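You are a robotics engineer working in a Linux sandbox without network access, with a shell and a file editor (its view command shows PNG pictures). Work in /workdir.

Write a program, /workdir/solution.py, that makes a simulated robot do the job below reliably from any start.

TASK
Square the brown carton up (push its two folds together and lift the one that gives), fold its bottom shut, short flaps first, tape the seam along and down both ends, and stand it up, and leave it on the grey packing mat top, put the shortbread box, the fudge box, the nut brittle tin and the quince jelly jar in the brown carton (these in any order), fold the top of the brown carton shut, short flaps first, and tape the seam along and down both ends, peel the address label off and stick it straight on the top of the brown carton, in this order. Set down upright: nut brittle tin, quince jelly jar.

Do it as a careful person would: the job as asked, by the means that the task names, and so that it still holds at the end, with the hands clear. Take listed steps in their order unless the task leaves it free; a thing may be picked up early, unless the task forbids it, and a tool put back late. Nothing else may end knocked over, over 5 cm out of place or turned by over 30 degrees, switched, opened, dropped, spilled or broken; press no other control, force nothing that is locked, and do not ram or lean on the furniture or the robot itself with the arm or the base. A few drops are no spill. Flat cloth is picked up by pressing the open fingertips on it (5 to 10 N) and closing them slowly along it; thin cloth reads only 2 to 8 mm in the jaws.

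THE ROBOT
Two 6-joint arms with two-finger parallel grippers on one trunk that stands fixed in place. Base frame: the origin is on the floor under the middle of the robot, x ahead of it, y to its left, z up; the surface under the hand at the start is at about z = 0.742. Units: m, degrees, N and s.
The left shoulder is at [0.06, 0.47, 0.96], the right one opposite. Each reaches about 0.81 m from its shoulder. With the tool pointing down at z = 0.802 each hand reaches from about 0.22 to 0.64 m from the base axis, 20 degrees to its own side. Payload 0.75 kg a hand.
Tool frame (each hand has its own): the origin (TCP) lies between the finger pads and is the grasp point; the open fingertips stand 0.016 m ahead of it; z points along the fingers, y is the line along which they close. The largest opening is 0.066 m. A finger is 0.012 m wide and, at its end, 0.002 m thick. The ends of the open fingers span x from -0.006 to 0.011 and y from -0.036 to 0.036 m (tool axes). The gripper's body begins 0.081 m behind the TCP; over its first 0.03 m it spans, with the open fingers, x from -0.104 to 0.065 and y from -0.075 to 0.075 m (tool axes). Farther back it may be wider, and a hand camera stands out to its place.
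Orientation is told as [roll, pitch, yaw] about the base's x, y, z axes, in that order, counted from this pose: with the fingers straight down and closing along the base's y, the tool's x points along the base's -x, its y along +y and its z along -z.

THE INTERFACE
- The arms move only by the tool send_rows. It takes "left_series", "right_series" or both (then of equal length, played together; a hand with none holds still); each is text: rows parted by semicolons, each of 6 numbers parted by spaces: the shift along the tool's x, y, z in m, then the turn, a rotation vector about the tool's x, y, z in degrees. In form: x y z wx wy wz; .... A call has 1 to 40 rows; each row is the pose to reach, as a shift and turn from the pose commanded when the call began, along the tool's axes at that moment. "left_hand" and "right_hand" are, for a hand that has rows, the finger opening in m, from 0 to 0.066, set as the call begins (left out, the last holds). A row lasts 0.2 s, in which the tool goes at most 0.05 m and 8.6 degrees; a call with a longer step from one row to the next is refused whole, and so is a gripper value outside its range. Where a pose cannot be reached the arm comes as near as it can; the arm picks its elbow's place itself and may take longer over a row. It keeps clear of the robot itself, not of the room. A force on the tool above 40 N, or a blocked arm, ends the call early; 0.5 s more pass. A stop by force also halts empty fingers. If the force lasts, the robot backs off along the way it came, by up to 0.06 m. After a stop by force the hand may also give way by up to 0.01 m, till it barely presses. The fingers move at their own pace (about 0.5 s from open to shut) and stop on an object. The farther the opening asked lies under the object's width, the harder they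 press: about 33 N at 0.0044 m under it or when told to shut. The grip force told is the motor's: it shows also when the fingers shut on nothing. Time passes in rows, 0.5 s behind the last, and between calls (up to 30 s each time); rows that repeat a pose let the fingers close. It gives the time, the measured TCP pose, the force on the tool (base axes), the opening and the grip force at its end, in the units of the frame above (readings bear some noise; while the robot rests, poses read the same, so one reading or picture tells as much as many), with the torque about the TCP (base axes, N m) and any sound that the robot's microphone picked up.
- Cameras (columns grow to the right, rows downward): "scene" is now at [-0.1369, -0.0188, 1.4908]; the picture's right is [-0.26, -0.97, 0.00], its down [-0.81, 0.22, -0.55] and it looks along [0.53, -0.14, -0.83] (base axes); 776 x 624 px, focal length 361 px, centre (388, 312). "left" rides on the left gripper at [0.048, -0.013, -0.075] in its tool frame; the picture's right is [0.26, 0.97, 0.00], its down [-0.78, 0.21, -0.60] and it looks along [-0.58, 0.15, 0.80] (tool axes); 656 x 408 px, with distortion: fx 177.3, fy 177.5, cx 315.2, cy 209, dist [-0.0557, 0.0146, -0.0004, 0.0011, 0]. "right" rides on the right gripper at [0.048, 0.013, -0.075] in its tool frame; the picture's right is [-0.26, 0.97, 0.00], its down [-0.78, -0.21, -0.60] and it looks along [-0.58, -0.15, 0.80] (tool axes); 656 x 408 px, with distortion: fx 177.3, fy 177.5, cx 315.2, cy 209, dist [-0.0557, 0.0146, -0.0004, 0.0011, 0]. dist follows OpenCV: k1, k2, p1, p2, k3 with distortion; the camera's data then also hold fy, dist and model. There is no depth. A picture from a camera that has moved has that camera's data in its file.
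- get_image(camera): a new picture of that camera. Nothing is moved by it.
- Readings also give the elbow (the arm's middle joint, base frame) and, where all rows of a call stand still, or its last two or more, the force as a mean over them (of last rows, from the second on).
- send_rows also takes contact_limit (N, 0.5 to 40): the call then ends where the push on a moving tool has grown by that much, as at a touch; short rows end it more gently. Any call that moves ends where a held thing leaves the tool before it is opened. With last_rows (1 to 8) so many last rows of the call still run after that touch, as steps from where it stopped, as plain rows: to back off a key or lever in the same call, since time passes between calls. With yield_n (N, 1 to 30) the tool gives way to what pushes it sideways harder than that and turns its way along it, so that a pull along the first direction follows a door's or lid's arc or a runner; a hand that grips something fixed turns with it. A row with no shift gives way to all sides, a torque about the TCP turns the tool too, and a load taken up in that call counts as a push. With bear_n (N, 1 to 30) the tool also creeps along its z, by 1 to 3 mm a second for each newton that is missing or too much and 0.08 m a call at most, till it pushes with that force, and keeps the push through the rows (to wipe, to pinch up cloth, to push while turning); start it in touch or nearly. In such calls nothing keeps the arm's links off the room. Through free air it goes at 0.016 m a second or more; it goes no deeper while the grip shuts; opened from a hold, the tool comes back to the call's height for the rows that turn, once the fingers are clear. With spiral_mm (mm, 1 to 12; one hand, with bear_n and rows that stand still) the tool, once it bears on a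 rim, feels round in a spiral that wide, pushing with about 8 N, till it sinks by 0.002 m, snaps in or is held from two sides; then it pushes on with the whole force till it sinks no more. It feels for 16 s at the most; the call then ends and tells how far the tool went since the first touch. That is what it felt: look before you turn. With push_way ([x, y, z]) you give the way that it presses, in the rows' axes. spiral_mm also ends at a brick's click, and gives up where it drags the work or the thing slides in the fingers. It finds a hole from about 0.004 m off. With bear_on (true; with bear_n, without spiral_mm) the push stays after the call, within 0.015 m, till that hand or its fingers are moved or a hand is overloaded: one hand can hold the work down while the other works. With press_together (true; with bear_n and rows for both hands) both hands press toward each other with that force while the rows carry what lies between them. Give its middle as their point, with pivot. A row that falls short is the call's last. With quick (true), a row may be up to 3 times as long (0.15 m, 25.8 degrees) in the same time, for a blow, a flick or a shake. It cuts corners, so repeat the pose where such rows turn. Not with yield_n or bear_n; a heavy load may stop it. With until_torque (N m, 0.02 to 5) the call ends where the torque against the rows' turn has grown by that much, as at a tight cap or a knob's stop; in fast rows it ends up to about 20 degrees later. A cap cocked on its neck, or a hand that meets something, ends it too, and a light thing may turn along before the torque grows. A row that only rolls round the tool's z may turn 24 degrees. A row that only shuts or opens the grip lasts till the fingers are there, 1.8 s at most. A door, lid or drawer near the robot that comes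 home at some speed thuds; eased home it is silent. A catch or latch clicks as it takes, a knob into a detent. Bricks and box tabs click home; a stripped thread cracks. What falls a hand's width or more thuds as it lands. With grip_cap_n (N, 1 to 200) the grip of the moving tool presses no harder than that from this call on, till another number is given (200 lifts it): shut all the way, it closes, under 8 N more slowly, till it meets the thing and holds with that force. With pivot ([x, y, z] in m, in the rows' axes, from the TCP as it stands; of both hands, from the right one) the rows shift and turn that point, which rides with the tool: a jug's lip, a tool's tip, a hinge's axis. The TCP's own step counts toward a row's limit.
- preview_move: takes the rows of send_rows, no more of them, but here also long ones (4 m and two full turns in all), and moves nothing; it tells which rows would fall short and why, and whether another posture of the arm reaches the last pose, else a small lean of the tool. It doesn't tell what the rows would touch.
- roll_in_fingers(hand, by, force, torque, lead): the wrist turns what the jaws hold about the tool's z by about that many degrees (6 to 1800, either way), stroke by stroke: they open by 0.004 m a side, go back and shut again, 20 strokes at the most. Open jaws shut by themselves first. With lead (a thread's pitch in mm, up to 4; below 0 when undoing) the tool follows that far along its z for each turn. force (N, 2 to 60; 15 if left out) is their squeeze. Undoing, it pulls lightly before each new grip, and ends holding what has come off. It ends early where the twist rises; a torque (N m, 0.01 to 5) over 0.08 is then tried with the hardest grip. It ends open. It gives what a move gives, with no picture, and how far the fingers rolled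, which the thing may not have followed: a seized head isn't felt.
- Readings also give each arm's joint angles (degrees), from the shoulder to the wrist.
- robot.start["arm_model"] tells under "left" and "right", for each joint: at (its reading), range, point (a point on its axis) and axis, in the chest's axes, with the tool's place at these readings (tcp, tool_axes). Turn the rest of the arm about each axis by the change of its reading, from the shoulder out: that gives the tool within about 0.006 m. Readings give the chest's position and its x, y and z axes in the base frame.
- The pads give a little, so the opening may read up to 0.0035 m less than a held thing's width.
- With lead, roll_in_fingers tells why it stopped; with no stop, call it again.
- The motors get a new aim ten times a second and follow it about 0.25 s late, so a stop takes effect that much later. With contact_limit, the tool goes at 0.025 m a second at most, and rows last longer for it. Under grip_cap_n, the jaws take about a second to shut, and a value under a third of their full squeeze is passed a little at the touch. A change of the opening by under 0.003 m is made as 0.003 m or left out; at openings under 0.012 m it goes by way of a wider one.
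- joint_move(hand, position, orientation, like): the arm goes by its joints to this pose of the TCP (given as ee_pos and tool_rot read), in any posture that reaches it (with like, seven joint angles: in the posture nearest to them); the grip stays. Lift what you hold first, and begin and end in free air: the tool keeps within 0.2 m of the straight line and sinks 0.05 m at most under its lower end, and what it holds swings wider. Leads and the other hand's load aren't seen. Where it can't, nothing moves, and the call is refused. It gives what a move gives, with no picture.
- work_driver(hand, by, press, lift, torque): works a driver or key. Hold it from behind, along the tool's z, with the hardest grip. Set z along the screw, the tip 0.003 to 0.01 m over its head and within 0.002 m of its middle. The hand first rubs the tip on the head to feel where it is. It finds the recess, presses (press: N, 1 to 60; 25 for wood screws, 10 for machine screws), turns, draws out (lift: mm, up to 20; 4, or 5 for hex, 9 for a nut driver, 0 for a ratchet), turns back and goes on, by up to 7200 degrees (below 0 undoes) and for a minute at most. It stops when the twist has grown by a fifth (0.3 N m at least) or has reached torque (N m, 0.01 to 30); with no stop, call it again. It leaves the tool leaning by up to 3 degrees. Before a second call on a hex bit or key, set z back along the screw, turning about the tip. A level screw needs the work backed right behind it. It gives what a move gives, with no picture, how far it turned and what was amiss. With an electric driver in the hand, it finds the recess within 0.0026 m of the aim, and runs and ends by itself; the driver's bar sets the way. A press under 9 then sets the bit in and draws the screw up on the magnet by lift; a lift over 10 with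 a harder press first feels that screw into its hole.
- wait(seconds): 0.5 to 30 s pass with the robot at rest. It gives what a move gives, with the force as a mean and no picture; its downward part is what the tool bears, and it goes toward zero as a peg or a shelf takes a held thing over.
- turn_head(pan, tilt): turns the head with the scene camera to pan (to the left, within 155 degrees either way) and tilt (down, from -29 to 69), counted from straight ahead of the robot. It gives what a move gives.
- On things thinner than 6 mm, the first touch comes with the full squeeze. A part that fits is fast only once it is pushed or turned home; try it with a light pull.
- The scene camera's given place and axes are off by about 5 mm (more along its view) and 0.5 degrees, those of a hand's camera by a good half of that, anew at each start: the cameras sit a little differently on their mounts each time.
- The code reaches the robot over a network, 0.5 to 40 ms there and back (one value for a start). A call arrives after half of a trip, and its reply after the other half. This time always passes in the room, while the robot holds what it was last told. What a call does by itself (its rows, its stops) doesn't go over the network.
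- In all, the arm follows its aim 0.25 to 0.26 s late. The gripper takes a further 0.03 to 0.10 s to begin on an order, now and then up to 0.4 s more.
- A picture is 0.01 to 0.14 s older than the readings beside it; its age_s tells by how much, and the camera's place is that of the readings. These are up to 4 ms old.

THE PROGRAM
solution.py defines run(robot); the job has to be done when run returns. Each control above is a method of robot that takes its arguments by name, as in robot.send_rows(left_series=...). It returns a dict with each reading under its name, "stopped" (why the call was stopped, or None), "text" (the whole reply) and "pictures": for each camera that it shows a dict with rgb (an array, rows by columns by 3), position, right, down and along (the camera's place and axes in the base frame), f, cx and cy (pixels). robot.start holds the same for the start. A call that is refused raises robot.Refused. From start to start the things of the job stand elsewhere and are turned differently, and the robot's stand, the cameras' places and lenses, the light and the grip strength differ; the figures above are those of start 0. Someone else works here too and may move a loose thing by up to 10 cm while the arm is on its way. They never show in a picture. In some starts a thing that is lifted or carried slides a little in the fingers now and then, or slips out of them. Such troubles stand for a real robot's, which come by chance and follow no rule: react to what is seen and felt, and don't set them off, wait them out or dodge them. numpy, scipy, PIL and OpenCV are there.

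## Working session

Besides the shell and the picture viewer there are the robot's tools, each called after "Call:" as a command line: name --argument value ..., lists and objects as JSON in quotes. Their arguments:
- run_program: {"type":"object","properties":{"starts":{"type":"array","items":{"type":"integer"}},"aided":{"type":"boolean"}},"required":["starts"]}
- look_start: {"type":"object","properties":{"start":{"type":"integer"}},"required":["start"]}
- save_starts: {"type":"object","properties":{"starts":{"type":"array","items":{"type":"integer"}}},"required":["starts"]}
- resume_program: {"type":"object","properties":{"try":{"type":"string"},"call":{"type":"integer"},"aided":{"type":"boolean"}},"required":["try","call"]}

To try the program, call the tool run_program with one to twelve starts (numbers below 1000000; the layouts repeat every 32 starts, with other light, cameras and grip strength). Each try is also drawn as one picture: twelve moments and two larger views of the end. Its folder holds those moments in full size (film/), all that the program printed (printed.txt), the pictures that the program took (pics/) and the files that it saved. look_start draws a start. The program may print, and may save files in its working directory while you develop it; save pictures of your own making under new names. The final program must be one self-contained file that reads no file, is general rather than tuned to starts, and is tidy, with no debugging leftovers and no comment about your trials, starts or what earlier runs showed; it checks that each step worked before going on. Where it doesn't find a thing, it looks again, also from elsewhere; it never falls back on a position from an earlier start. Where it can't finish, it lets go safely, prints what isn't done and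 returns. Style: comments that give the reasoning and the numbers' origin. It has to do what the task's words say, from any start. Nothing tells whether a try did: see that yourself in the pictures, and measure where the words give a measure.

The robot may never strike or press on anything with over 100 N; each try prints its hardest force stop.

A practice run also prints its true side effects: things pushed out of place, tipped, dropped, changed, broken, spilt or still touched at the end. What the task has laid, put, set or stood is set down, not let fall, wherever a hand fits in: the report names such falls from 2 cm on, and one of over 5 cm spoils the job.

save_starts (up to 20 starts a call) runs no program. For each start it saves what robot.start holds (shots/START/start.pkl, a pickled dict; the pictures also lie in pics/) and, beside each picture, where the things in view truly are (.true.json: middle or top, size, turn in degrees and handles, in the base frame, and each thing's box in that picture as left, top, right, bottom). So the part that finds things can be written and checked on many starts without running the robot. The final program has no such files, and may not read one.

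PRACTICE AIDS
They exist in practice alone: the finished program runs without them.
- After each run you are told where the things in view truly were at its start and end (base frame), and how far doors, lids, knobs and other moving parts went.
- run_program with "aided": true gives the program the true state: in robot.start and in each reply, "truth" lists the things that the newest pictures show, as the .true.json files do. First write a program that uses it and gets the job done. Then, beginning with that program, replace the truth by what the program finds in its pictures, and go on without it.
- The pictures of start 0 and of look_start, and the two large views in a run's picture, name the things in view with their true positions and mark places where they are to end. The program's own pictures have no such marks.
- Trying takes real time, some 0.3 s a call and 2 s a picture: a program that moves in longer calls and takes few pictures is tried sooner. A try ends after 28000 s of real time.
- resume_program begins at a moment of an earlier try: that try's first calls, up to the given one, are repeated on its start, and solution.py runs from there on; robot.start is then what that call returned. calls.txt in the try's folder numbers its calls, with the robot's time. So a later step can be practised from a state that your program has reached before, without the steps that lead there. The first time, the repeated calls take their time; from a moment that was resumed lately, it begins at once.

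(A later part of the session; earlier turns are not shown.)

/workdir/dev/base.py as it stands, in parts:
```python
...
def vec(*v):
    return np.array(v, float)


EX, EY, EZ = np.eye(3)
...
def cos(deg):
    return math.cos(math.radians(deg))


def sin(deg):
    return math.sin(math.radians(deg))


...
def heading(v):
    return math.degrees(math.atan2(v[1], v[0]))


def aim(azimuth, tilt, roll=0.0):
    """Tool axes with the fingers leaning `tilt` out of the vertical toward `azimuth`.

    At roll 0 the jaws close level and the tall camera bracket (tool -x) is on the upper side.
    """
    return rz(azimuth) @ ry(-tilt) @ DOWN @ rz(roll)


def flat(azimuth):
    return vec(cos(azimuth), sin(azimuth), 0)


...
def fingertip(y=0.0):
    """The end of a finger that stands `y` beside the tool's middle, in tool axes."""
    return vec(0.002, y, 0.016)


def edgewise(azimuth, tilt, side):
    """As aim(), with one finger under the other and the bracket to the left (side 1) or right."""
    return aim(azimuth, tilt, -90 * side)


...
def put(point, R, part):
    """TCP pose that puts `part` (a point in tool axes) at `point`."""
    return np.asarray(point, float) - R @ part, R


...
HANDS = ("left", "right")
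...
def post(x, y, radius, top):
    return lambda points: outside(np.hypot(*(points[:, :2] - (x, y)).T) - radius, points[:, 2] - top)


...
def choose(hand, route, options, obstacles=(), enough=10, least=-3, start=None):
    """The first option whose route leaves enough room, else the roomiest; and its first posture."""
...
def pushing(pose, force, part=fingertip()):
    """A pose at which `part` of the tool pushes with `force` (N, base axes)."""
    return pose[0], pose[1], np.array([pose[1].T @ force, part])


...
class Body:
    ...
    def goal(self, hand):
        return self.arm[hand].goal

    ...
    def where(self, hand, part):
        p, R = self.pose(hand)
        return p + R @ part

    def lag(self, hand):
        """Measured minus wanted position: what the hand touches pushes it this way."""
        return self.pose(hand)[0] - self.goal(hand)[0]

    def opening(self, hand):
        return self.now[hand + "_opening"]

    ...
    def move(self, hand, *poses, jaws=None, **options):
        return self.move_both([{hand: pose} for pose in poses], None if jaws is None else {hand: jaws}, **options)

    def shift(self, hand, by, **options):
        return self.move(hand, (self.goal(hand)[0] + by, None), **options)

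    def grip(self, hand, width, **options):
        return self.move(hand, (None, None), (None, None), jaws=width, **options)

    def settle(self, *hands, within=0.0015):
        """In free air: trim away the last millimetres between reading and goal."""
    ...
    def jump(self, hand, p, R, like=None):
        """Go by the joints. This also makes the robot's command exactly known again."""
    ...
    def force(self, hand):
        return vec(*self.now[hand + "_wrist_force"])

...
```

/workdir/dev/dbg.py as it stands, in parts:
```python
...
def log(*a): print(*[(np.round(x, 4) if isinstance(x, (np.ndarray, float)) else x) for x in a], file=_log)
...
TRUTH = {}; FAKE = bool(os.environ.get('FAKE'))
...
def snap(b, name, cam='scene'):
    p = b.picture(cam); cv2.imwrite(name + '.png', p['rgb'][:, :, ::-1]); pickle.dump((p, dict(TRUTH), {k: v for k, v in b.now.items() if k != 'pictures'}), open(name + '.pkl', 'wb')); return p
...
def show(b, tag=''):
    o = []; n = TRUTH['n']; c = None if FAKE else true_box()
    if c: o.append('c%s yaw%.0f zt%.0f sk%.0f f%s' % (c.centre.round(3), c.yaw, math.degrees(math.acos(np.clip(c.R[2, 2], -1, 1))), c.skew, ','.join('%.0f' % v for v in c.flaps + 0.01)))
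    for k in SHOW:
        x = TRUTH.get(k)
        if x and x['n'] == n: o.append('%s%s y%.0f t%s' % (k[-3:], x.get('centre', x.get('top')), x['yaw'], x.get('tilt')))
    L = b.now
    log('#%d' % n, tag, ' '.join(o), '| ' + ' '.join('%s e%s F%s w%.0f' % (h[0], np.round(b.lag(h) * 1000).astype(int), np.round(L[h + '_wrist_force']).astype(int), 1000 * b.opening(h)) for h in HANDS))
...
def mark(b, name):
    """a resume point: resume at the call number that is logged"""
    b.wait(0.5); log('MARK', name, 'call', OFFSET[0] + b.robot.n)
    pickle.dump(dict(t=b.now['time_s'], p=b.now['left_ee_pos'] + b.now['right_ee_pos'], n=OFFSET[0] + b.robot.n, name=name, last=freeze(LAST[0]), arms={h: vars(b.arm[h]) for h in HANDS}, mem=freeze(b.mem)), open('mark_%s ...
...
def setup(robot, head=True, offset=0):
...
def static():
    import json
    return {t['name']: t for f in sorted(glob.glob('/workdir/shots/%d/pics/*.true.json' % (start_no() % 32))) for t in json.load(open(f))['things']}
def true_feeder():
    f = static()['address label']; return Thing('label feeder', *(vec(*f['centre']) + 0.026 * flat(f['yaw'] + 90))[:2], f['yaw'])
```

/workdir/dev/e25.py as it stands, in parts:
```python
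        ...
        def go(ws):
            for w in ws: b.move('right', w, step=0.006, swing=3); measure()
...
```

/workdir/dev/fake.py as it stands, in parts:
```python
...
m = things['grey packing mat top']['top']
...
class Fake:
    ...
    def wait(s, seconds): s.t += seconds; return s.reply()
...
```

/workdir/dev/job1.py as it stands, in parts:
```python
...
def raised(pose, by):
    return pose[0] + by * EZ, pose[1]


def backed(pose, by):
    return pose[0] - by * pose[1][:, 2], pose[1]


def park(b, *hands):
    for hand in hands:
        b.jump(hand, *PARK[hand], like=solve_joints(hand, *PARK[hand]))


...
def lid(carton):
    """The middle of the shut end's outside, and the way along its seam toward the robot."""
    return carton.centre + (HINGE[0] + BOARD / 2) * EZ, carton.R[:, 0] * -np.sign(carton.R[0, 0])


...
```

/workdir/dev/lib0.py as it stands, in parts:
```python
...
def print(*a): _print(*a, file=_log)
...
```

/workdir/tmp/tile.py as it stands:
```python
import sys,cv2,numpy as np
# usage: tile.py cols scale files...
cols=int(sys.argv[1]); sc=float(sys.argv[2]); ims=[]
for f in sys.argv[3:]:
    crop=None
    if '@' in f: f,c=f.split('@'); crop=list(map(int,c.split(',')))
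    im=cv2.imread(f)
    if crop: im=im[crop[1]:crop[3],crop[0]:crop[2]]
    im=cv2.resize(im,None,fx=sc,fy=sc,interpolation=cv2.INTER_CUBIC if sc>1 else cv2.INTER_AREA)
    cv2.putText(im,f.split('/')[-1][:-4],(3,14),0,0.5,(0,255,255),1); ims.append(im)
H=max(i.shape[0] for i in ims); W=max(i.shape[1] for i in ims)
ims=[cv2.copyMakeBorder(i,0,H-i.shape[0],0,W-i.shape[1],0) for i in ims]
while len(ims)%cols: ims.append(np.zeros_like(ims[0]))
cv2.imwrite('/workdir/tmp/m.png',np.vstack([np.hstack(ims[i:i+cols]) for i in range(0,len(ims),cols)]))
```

View /workdir/tmp/m.png

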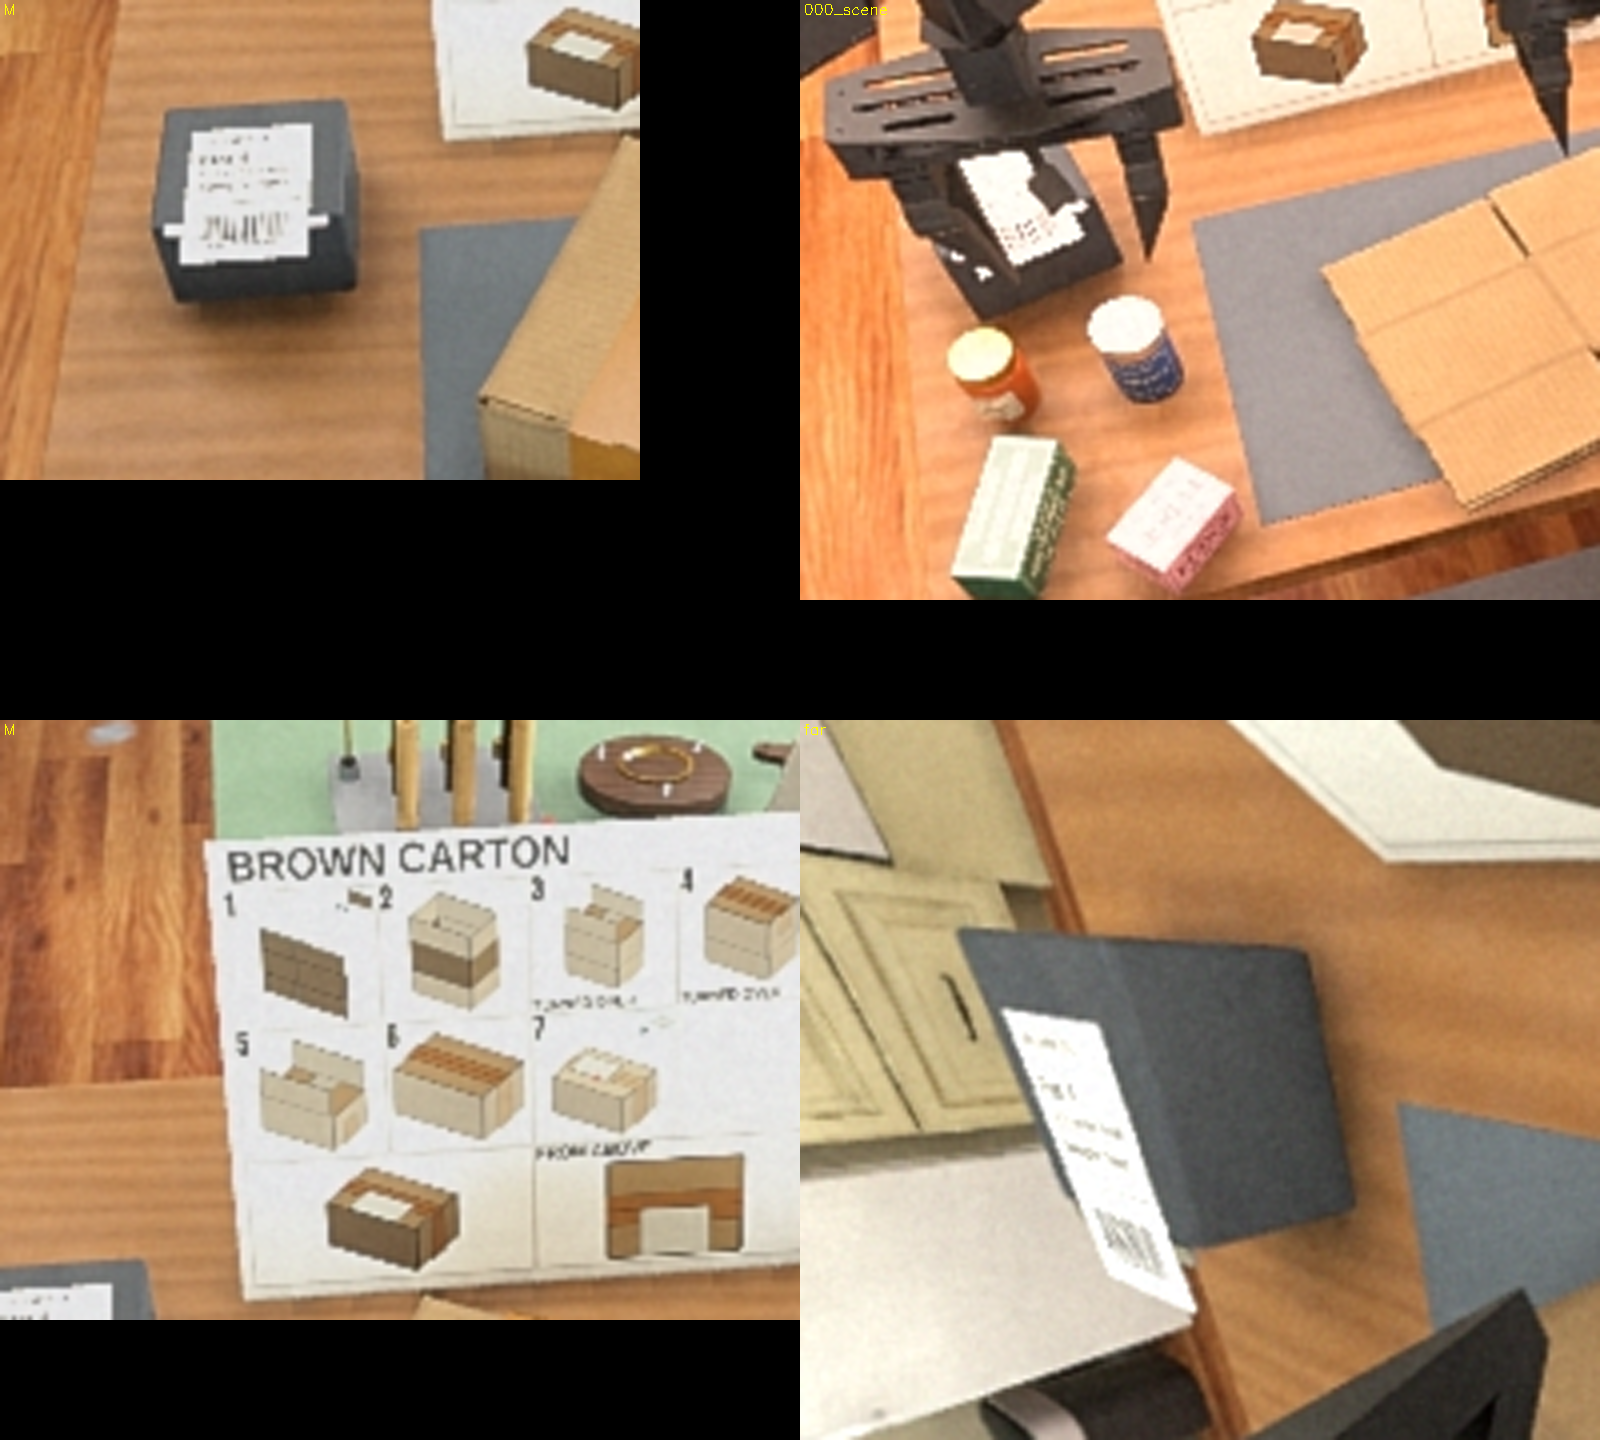

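```bash
cd /workdir && python3 -c "
import cv2
im=cv2.imread('runs/064_start4/film.png'); print(im.shape); h=im.shape[0]; cv2.imwrite('tmp/m.png', im[int(h*0.55):])"
```

```text
(1000, 1280, 3)
```

View /workdir/tmp/m.png

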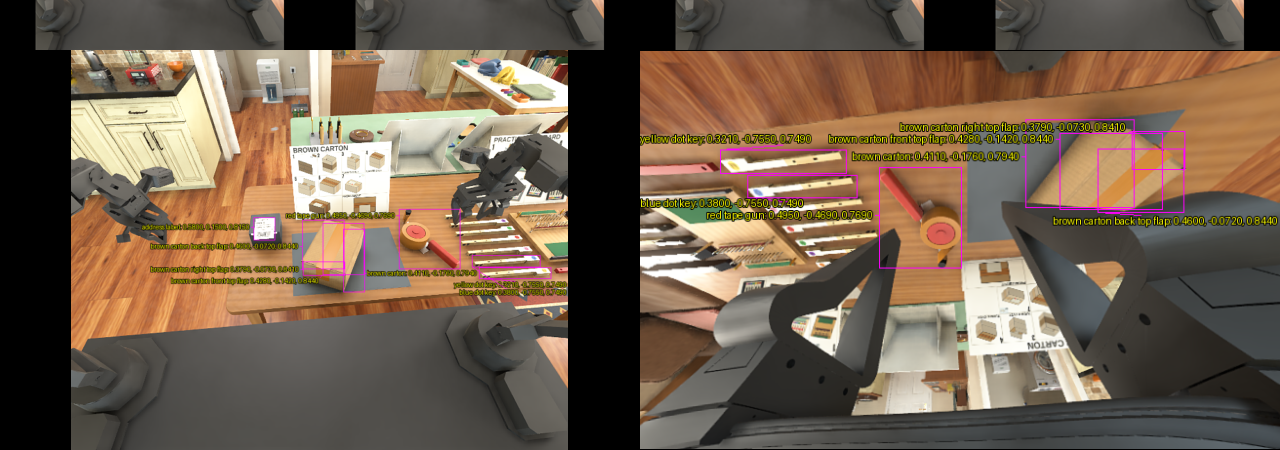

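```bash
cd /workdir && cat > dev/job5.py <<'E'


# ---------------------------------------------------------------- the label

LABEL, OVERHANG, FEEDER_TOP = vec(0.114, 0.076), 0.024, 0.815
BITE = 0.012  # how far the fingertips reach over the label's end


def peel_label(b, middle, yaw, obstacles):
    """Pinch the overhanging end and lift it at 45 degrees; `yaw` points from that end along the label."""
    along = flat(yaw)
    bar = middle - (LABEL[0] / 2 - OVERHANG) * along

    def peel_the_label(tilt, side):
        def at(peeled, angle):
            free = OVERHANG - BITE + peeled
            return put(bar + (peeled - free * cos(angle)) * along + free * sin(angle) * EZ, edgewise(yaw, min(tilt, 90 - angle), side), fingertip())
        start = at(0, 0)
        return ([raised(backed(start, 0.05), 0.06), backed(start, 0.04), start, at(0, 20)]
                + [at(peeled, min(45, 25 + 1000 * peeled)) for peeled in np.arange(0.01, 0.111, 0.02)] + [raised(at(0.11, 45), 0.06)])

    option, q = choose("left", peel_the_label, product((78, 73), (1, -1)), obstacles, 8)
    route = peel_the_label(*option)
    b.jump("left", *route[0], like=q)
    b.move("left", route[1], jaws=0.03)
    b.settle("left"); see(b, 'before')
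    b.move("left", route[2], step=0.01)
    b.settle("left"); see(b, 'astride')
    b.grip("left", 0.0); see(b, 'grip')
    for k, pose in enumerate(route[3:]):
        b.move("left", pose, step=0.005, swing=3); see(b, 'peel%d' % k)
    return option[1]
E
cat > dev/e27.py <<'E'


look = true_carton
def see(b, tag):
    if FAKE: return
    snap(b, tag + '_l', 'left'); snap(b, tag); x = TRUTH['address label']
    log('#%d' % b.robot.n, tag, 'stale' * (x['n'] != TRUTH['n']), x['centre'], x['size'], x['yaw'], x['tilt'], x['foot_top_z'], 'tip', b.where('left', fingertip()).round(3), (b.lag('left') * 1000).round(), b.force('left').round(), b.opening('left'))
def run(robot):
    b = setup(robot, False); m = (0.46, -0.16); ob = [true_feeder(), post(m[0] + 0.05, m[1] - 0.29, 0.055, 0.80)]
    try:
        c = b.mem['c']; x = static()['address label']
        side = peel_label(b, vec(*x['centre']), x['yaw'] + 90, [c, *ob]); b.mem['side'] = side; mark(b, 'N1')
        p = b.goal('left')[0] + vec(-0.05, -0.05, 0)
        for tilt in (70, 20):
            b.move('left', (p, edgewise(-27, tilt, side))); b.wait(2); see(b, 'hang%d' % tilt)
        log([k for k in TRUTH if 'label' in k])
    except Stuck as e: log('STUCK', e)
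E
./mk job1 job2 job3 job4 job5 e27; MARK=M python3 dev/fake.py 4 | tail -5; tail -22 tmp/fake/log.txt | cut -c1-150
```

```text
FAST JOINT 16 left [  44.   17.  102. -105.   18.   25.] [ 43.  17.  98. -68.  16. -12.]
fake 4 ok: calls 18 time 27
resumed /workdir/runs/064_start4/mark_M.pkl 936.2 [-0.0282  0.1863  0.0117  0.0377 -0.3019 -0.0059]
l peel_the_label room 5 (78, -1) [  56   34  112 -112   61   57] <- step at 7/14
MARK N1 call 764
['address label', 'label feeder']
```

Call:
resume_program --try "064_start4" --call 749 --aided true

```text
start 4: the program ran to its end; ended at 967 s after 45 calls; force stops 0; side effects: parcel label is still touched; picture: runs/065_start4/film.png
truly, at the start (base frame, m): grey packing mat top top [0.46, -0.16, 0.741], turned -90.0 degrees; shortbread box middle [0.419, 0.221, 0.76], turned -85.0 degrees; brown carton inside top [0.415, -0.085, 0.82], turned -90.0 degrees; fudge box middle [0.31, 0.113, 0.758], turned 94.0 degrees; nut brittle tin middle [0.491, 0.116, 0.771], turned -117.0 degrees; quince jelly jar middle [0.486, 0.243, 0.769], turned -96.0 degrees; address label middle [0.58, 0.15, 0.815], turned -90.0 degrees; brown carton left bottom flap middle [0.375, -0.05, 0.75], turned to 0.0 degrees (shut 90.0, open 0.0); brown carton front bottom flap middle [0.371, -0.085, 0.743], turned to 0.0 degrees (shut 90.0, open 0.0); brown carton back bottom flap middle [0.371, -0.235, 0.752], turned to 0.0 degrees (shut 90.0, open 0.0); brown carton left wall middle [0.46, -0.05, 0.75], turned to 2.0 degrees (shut 90.0, open 0.0); brown carton back wall middle [0.46, -0.235, 0.752], turned to 178.0 degrees (shut 90.0, open 0.0); label feeder middle [0.606, 0.15, 0.777], turned -90.0 degrees; brown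 carton left top flap middle [0.545, -0.05, 0.75], turned to 0.0 degrees (shut 90.0, open 0.0); brown carton front top flap middle [0.549, -0.085, 0.743], turned to 0.0 degrees (shut 90.0, open 0.0)
truly, at the end (base frame, m): brown carton middle [0.411, -0.176, 0.794], turned 153.0 degrees; address label middle [0.527, 0.095, 0.914], turned -117.0 degrees; brown carton back top flap middle [0.46, -0.072, 0.844], turned to 90.3 degrees (shut 90.0, open 0.0); label feeder middle [0.606, 0.15, 0.777], turned -90.0 degrees; brown carton back wall middle [0.477, -0.038, 0.794], turned to 91.3 degrees (shut 90.0, open 0.0); brown carton right top flap middle [0.379, -0.073, 0.841], turned to 90.0 degrees (shut 90.0, open 0.0); brown carton front top flap middle [0.428, -0.142, 0.844], turned to 90.2 degrees (shut 90.0, open 0.0); brown carton right wall middle [0.344, -0.056, 0.794], turned to 88.7 degrees (shut 90.0, open 0.0); red tape gun middle [0.495, -0.469, 0.769], turned 25.0 degrees; carton leaflet middle [0.789, -0.18, 0.873], turned -90.0 degrees; yellow dot key middle [0.321, -0.755, 0.749], turned 0.0 degrees; blue dot key middle [0.38, -0.755, 0.749], turned 0.0 degrees
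truly, parts that move: brown carton left bottom flap turns from 90 (shut) to 0 (open) degrees: 0 at the start, 0 to 0 on the way, 0 at the end; brown carton front bottom flap turns from 90 (shut) to 0 (open) degrees: 0 at the start, 0 to 0 on the way, 0 at the end; brown carton back bottom flap turns from 90 (shut) to 0 (open) degrees: 0 at the start, 0 to 90 on the way, 90 at the end; brown carton left wall turns from 90 (shut) to 0 (open) degrees: 2 at the start, 2 to 2 on the way, 2 at the end; brown carton back wall turns from 90 (shut) to 0 (open) degrees: 178 at the start, 91.3 to 178 on the way, 91.3 at the end; brown carton left top flap turns from 90 (shut) to 0 (open) degrees: 0 at the start, 0 to 0 on the way, 0 at the end; brown carton front top flap turns from 90 (shut) to 0 (open) degrees: 0 at the start, 0 to 90.3 on the way, 90.2 at the end; brown carton right top flap turns from 90 (shut) to 0 (open) degrees: 90 at the start, 90 to 90 on the way, 90 at the end
```

```bash
cd /workdir && ./lg 70 190
```

```text
== runs/065_start4
resumed /workdir/runs/064_start4/mark_M.pkl .9 [-.0004 . .0001 .0001 -.0003 -.0001]
l peel_the_label room 5 (78, -1) [56 34 112 -112 61 57] <- step at 7/14
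#6 before [.58, .15, .815] [.076, .114, .0] -90.0 0 [.814, .816] tip [.496 .15 .823] [. -. -1.] [. -1. 2.] .0299
#9 astride [.58, .15, .815] [.076, .114, .0] -90.0 0 [.814, .816] tip [.535 .149 .815] [-. -1. .] [-3. 4. 4.] .0299
#12 grip [.58, .15, .818] [.076, .114, .0] -90.0 0 [.815, .822] tip [.536 .148 .817] [1. -2. 2.] [-8. 5. 8.] .0
#15 peel0 [.581, .15, .821] [.076, .114, .0] -90.0 0 [.815, .828] tip [.537 .149 .821] [1. -1. 2.] [5. -6. -4.] .0
#18 peel1 [.583, .15, .826] [.076, .114, .0] -90.0 0 [.815, .837] tip [.539 .149 .828] [. -1. -.] [1. -2. -4.] .0
#21 peel2 [.589, .152, .835] [.076, .114, .0] -90.0 20 [.815, .855] tip [.548 .15 .844] [. 1. -.] [-. . -4.] .0
#24 peel3 [.592, .152, .842] [.076, .114, .0] -90.0 27 [.815, .868] tip [.552 .15 .858] [-1. -. -1.] [. -1. -4.] .0
#27 peel4 [.595, .152, .848] [.076, .114, .0] -90.0 36 [.815, .882] tip [.558 .15 .871] [-1. -. -2.] [. -1. -3.] .0
#30 peel5 [.595, .153, .856] [.076, .114, .0] -90.0 47 [.815, .896] tip [.564 .151 .885] [-1. 1. -2.] [2. -1. -4.] .0
#33 peel6 [.596, .152, .866] [.076, .114, .0] -90.0 55 [.821, .911] tip [.57 .15 .9] [-1. . -1.] [1. -1. -4.] .0
#36 peel7 [.596, .152, .929] [.076, .114, .0] -90.0 55 [.884, .974] tip [.571 .151 .963] [. 1. 2.] [5. -6. -.] .0
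MARK N1 call 786
#41 hang70 [.557, .08, .942] [.076, .114, .0] -117.0 34 [.913, .972] tip [.522 .095 .965] [-1. 2. -2.] [5. -4. -2.] .0
#45 hang20 [.527, .095, .914] [.076, .114, .0] -117.0 74 [.859, .968] tip [.515 .097 .956] [-. . -2.] [-5. 3. -1.] .0
['address label', 'label feeder']
```

```bash
cd /workdir && R=runs/065_start4; python3 tmp/tile.py 3 1.6 $R/astride_l.png@160,60,480,300 $R/grip_l.png@160,60,480,300 $R/peel3_l.png@160,60,480,300 $R/peel7_l.png@160,60,480,300 $R/hang70_l.png@160,60,480,300 $R/hang20_l.png@160,60,480,300 $R/astride.png@160,200,480,400 $R/hang70.png@160,200,480,400 $R/hang20.png@160,200,480,400
```

```text
(no output)
```

View /workdir/tmp/m.png

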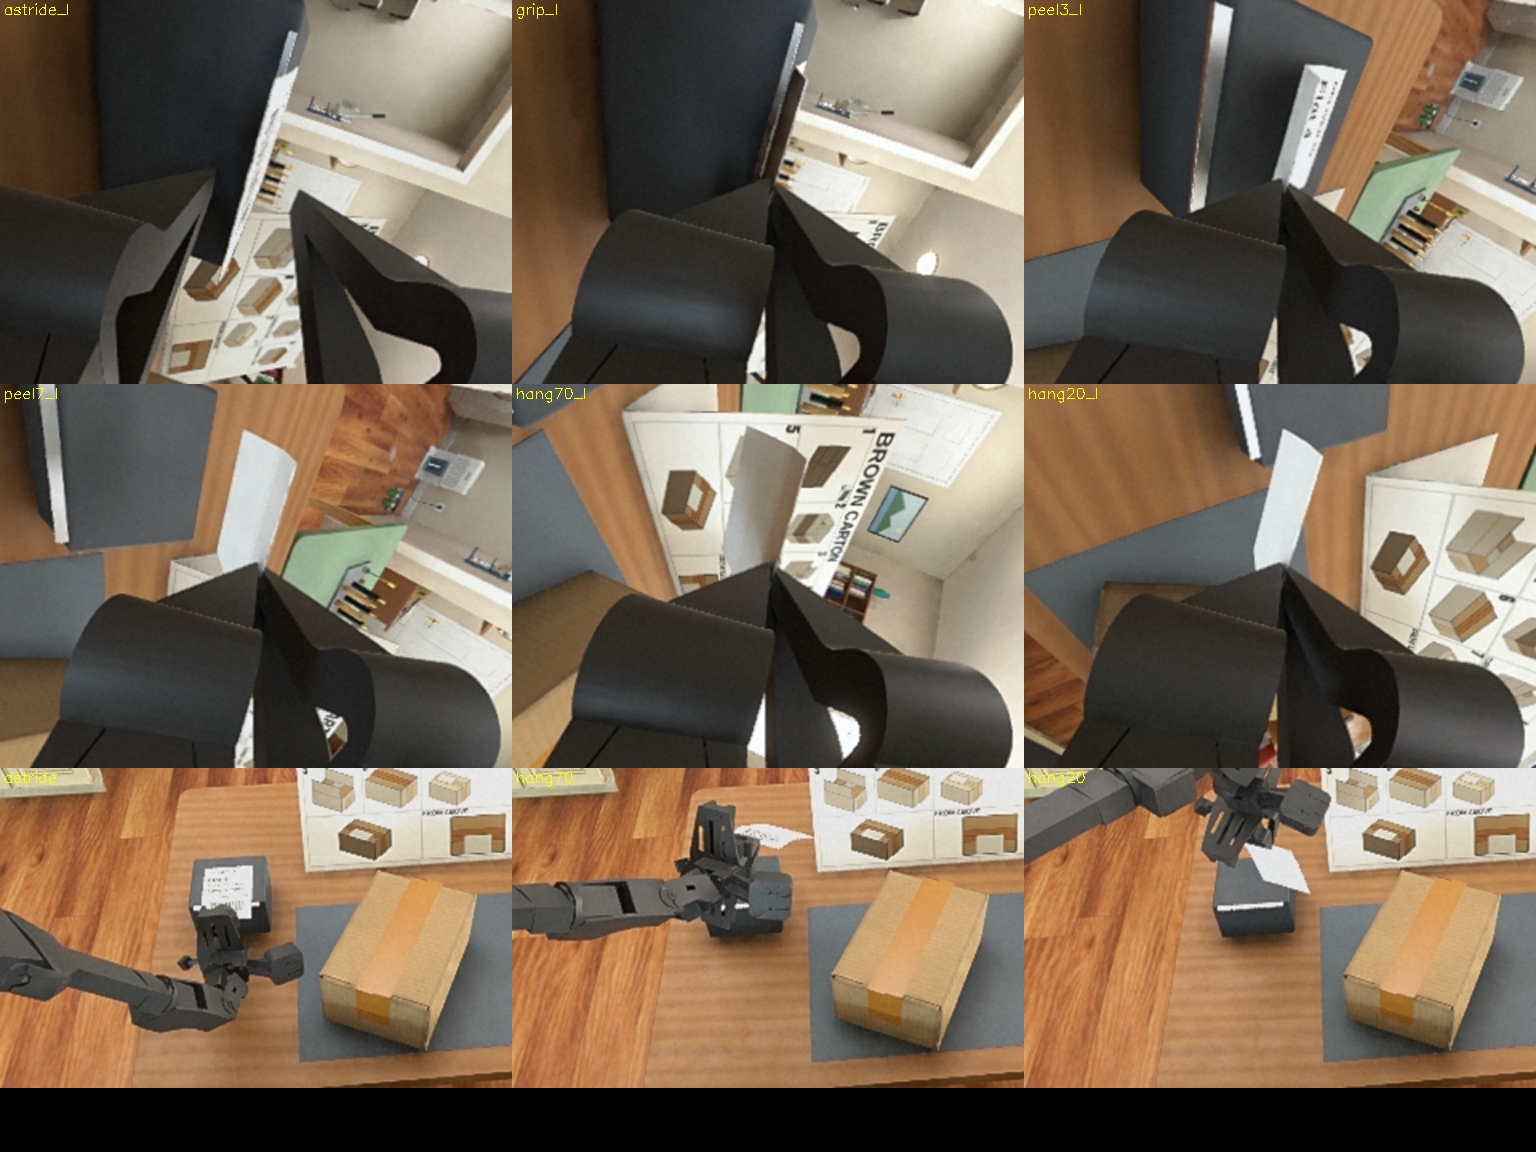

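```bash
cd /workdir && cat >> dev/job5.py <<'E'


def stick_label(b, carton, side, obstacles):
    """Lower the label on the lid's left half, free end first; the right hand rubs it on before the left lets go."""
    top, seam = lid(carton)
    middle, free = top + 0.03 * np.cross(seam, EZ), LABEL[0] - BITE

    def lay_the_label(tilt):
        def at(angle):
            point = middle + (free * cos(angle) - LABEL[0] / 2) * seam + (free * sin(angle) + 0.003) * EZ
            return put(point, edgewise(heading(-seam), tilt + 0.3 * angle, side), fingertip())
        return [raised(at(28), 0.05)] + [at(angle) for angle in (28, 22, 15, 8, 0)] + [backed(at(0), 0.04), raised(backed(at(0), 0.06), 0.08)]

    option, q = choose("left", lay_the_label, product((68, 62)), [carton, *obstacles], 8)
    route = lay_the_label(*option)

    def rub_the_label(turned, tilt, roll):
        R = aim(heading(-seam) + 90 - turned, tilt, roll)
        return [put(middle + s * seam + z * EZ, R, fingertip()) for s in (-0.045, 0.045) for z in (0.1, 0)]

    option, q_right = choose("right", rub_the_label, product((0, 15, -15), (25, 40), (0, 180)), [carton, *obstacles], 8)
    R = rub_the_label(*option)[0][1]

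    def dab(*spots):
        for s in spots:
            pose = put(middle + s * seam, R, fingertip())
            b.move("right", raised(pose, 0.012), jaws=0.04)
            b.move("right", pose, pushing(pose, -8 * EZ), step=0.005); see(b, 'dab%d' % (1000 * s))
            b.move("right", raised(pose, 0.012))

    b.jump("left", *route[0], like=q)
    b.settle("left"); see(b, 'over')
    for k, pose in enumerate(route[1:6]):
        b.move("left", pose, step=0.005); see(b, 'lay%d' % k)
    b.jump("right", *rub_the_label(*option)[0], like=q_right)
    dab(-0.03)
    b.grip("left", 0.008); see(b, 'open')
    b.move("left", route[6], step=0.006); see(b, 'back')
    b.move("left", route[7]); see(b, 'away')
    dab(0, 0.03)
    b.shift("right", 0.1 * EZ)
E
python3 - <<'E'
s=open('/workdir/dev/e27.py').read()
a=s.index("        side = peel_label"); z=s.index("    except Stuck")
open('/workdir/dev/e28.py','w').write(s[:a]+"        stick_label(b, c, b.mem['side'], ob); park(b, *HANDS); see(b, 'end'); show(b)\n"+s[z:])
E
./mk job1 job2 job3 job4 job5 e28; MARK=N1 python3 dev/fake.py 4 | tail -5; tail -22 tmp/fake/log.txt | cut -c1-150
```

```text
fake 4 ok: calls 26 time 35
resumed /workdir/runs/065_start4/mark_N1.pkl 957.1 [ 0.2372  0.0159 -0.0902  0.0359 -0.3021 -0.0065]
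l lay_the_label room 25 (68,) [  68   37   87 -108   42   35] 
r rub_the_label room 27 (0, 25, 0) [ 36  29  71  13  58 -32] 
#27   | l e[-1  0 -5] F[0 1 0] w8 r e[-1  0 -5] F[0 0 1] w40
```

Call:
resume_program --try "065_start4" --call 786 --aided true

```text
start 4: the program ran to its end; ended at 992 s after 51 calls; force stops 0; side effects: none; picture: runs/066_start4/film.png
truly, at the start (base frame, m): grey packing mat top top [0.46, -0.16, 0.741], turned -90.0 degrees; shortbread box middle [0.419, 0.221, 0.76], turned -85.0 degrees; brown carton inside top [0.415, -0.085, 0.82], turned -90.0 degrees; fudge box middle [0.31, 0.113, 0.758], turned 94.0 degrees; nut brittle tin middle [0.491, 0.116, 0.771], turned -117.0 degrees; quince jelly jar middle [0.486, 0.243, 0.769], turned -96.0 degrees; address label middle [0.58, 0.15, 0.815], turned -90.0 degrees; brown carton left bottom flap middle [0.375, -0.05, 0.75], turned to 0.0 degrees (shut 90.0, open 0.0); brown carton front bottom flap middle [0.371, -0.085, 0.743], turned to 0.0 degrees (shut 90.0, open 0.0); brown carton back bottom flap middle [0.371, -0.235, 0.752], turned to 0.0 degrees (shut 90.0, open 0.0); brown carton left wall middle [0.46, -0.05, 0.75], turned to 2.0 degrees (shut 90.0, open 0.0); brown carton back wall middle [0.46, -0.235, 0.752], turned to 178.0 degrees (shut 90.0, open 0.0); label feeder middle [0.606, 0.15, 0.777], turned -90.0 degrees; brown carton left top flap middle [0.545, -0.05, 0.75], turned to 0.0 degrees (shut 90.0, open 0.0); brown carton front top flap middle [0.549, -0.085, 0.743], turned to 0.0 degrees (shut 90.0, open 0.0)
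truly, at the end (base frame, m): brown carton middle [0.411, -0.177, 0.794], turned 153.0 degrees; address label middle [0.457, -0.081, 0.846], turned -117.0 degrees; red tape gun middle [0.495, -0.469, 0.769], turned 25.0 degrees; brown carton front top flap middle [0.428, -0.143, 0.844], turned to 90.2 degrees (shut 90.0, open 0.0); brown carton right top flap middle [0.379, -0.074, 0.841], turned to 90.0 degrees (shut 90.0, open 0.0); yellow dot key middle [0.321, -0.755, 0.749], turned 0.0 degrees; brown carton back top flap middle [0.46, -0.073, 0.844], turned to 90.3 degrees (shut 90.0, open 0.0); blue dot key middle [0.38, -0.755, 0.749], turned 0.0 degrees
truly, parts that move: brown carton left bottom flap turns from 90 (shut) to 0 (open) degrees: 0 at the start, 0 to 0 on the way, 0 at the end; brown carton front bottom flap turns from 90 (shut) to 0 (open) degrees: 0 at the start, 0 to 0 on the way, 0 at the end; brown carton back bottom flap turns from 90 (shut) to 0 (open) degrees: 0 at the start, 0 to 90 on the way, 90 at the end; brown carton left wall turns from 90 (shut) to 0 (open) degrees: 2 at the start, 2 to 2 on the way, 2 at the end; brown carton back wall turns from 90 (shut) to 0 (open) degrees: 178 at the start, 91.3 to 178 on the way, 91.3 at the end; brown carton left top flap turns from 90 (shut) to 0 (open) degrees: 0 at the start, 0 to 0 on the way, 0 at the end; brown carton front top flap turns from 90 (shut) to 0 (open) degrees: 0 at the start, 0 to 90.2 on the way, 90.2 at the end; brown carton right top flap turns from 90 (shut) to 0 (open) degrees: 90 at the start, 89.9 to 90 on the way, 90 at the end
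```

```bash
cd /workdir && ./lg 70 190; R=runs/066_start4; python3 tmp/tile.py 3 1.6 $R/lay0_l.png@160,60,480,300 $R/lay4_l.png@160,60,480,300 $R/open_l.png@160,60,480,300 $R/back_l.png@160,60,480,300 $R/away_l.png@160,60,480,300 $R/dab30_l.png@160,60,480,300 $R/lay4.png@240,200,560,420 $R/away.png@240,200,560,420 $R/end.png@240,200,560,420
```

```text
== runs/066_start4
resumed /workdir/runs/065_start4/mark_N1.pkl .2 [.0008 -.0003 .0028 . . .0002]
l lay_the_label room 25 (68,) [68 37 87 -108 42 35] 
r rub_the_label room 27 (0, 25, 0) [36 29 71 13 58 -32] 
#6 over [.463, -.082, .927] [.076, .114, .0] -117.0 30 [.902, .952] tip [.428 -.065 .948] [. . -.] [-. 1. 1.] .0
#9 lay0 [.463, -.081, .876] [.076, .114, .0] -117.0 30 [.851, .901] tip [.428 -.064 .896] [-. 1. -1.] [-1. -. 2.] .0
#12 lay1 [.462, -.079, .868] [.076, .114, .0] -117.0 26 [.846, .891] tip [.425 -.062 .886] [1. 1. -2.] [-. -1. 1.] .0
#15 lay2 [.46, -.079, .863] [.076, .114, .0] -117.0 19 [.846, .881] tip [.421 -.06 .875] [1. 1. -1.] [. . 1.] .0
#18 lay3 [.458, -.078, .857] [.076, .114, .0] -117.0 11 [.846, .868] tip [.419 -.059 .862] [. 1. -2.] [-1. 2. 2.] .0
#21 lay4 [.458, -.081, .853] [.076, .114, .0] -117.0 0 [.846, .86] tip [.417 -.062 .854] [-. -2. 4.] [-4. 8. 4.] .0
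#26 dab-30 [.458, -.081, .853] [.076, .114, .0] -117.0 0 [.846, .86] tip [.418 -.062 .854] [. -2. 4.] [-3. 5. 3.] .0
#30 open [.458, -.081, .851] [.076, .114, .0] -117.0 0 [.846, .855] tip [.418 -.062 .853] [. -2. 3.] [-2. 2. 2.] .0081
#33 back [.457, -.08, .846] [.076, .114, .0] -117.0 0 [.846, .847] tip [.386 -.043 .865] [1. . .] [3. -4. -4.] .0081
#36 away [.457, -.08, .846] [.076, .114, .0] -117.0 0 [.846, .847] tip [.368 -.035 .953] [-. -. .] [2. -5. -2.] .0081
#40 dab0 [.457, -.08, .846] [.076, .114, .0] -117.0 0 [.846, .847] tip [.368 -.034 .953] [-. 1. .] [3. -5. -3.] .0081
#45 dab30 [.457, -.08, .846] [.076, .114, .0] -117.0 0 [.846, .847] tip [.368 -.034 .953] [-. 1. 1.] [1. -5. -2.] .0081
#51 end [.457, -.081, .846] [.076, .114, .0] -117.0 0 [.846, .847] tip [.302 .329 1.059] [2. -1. -5.] [4. -3. 1.] .0081
#51 c[.444 -.108 .794] yaw153 zt180 sk89 f90,90,90,90,90,90,90,90 | l e[2 -1 -5] F[4 -3 1] w8 r e[2 2 -4] F[4 1 3] w40
```

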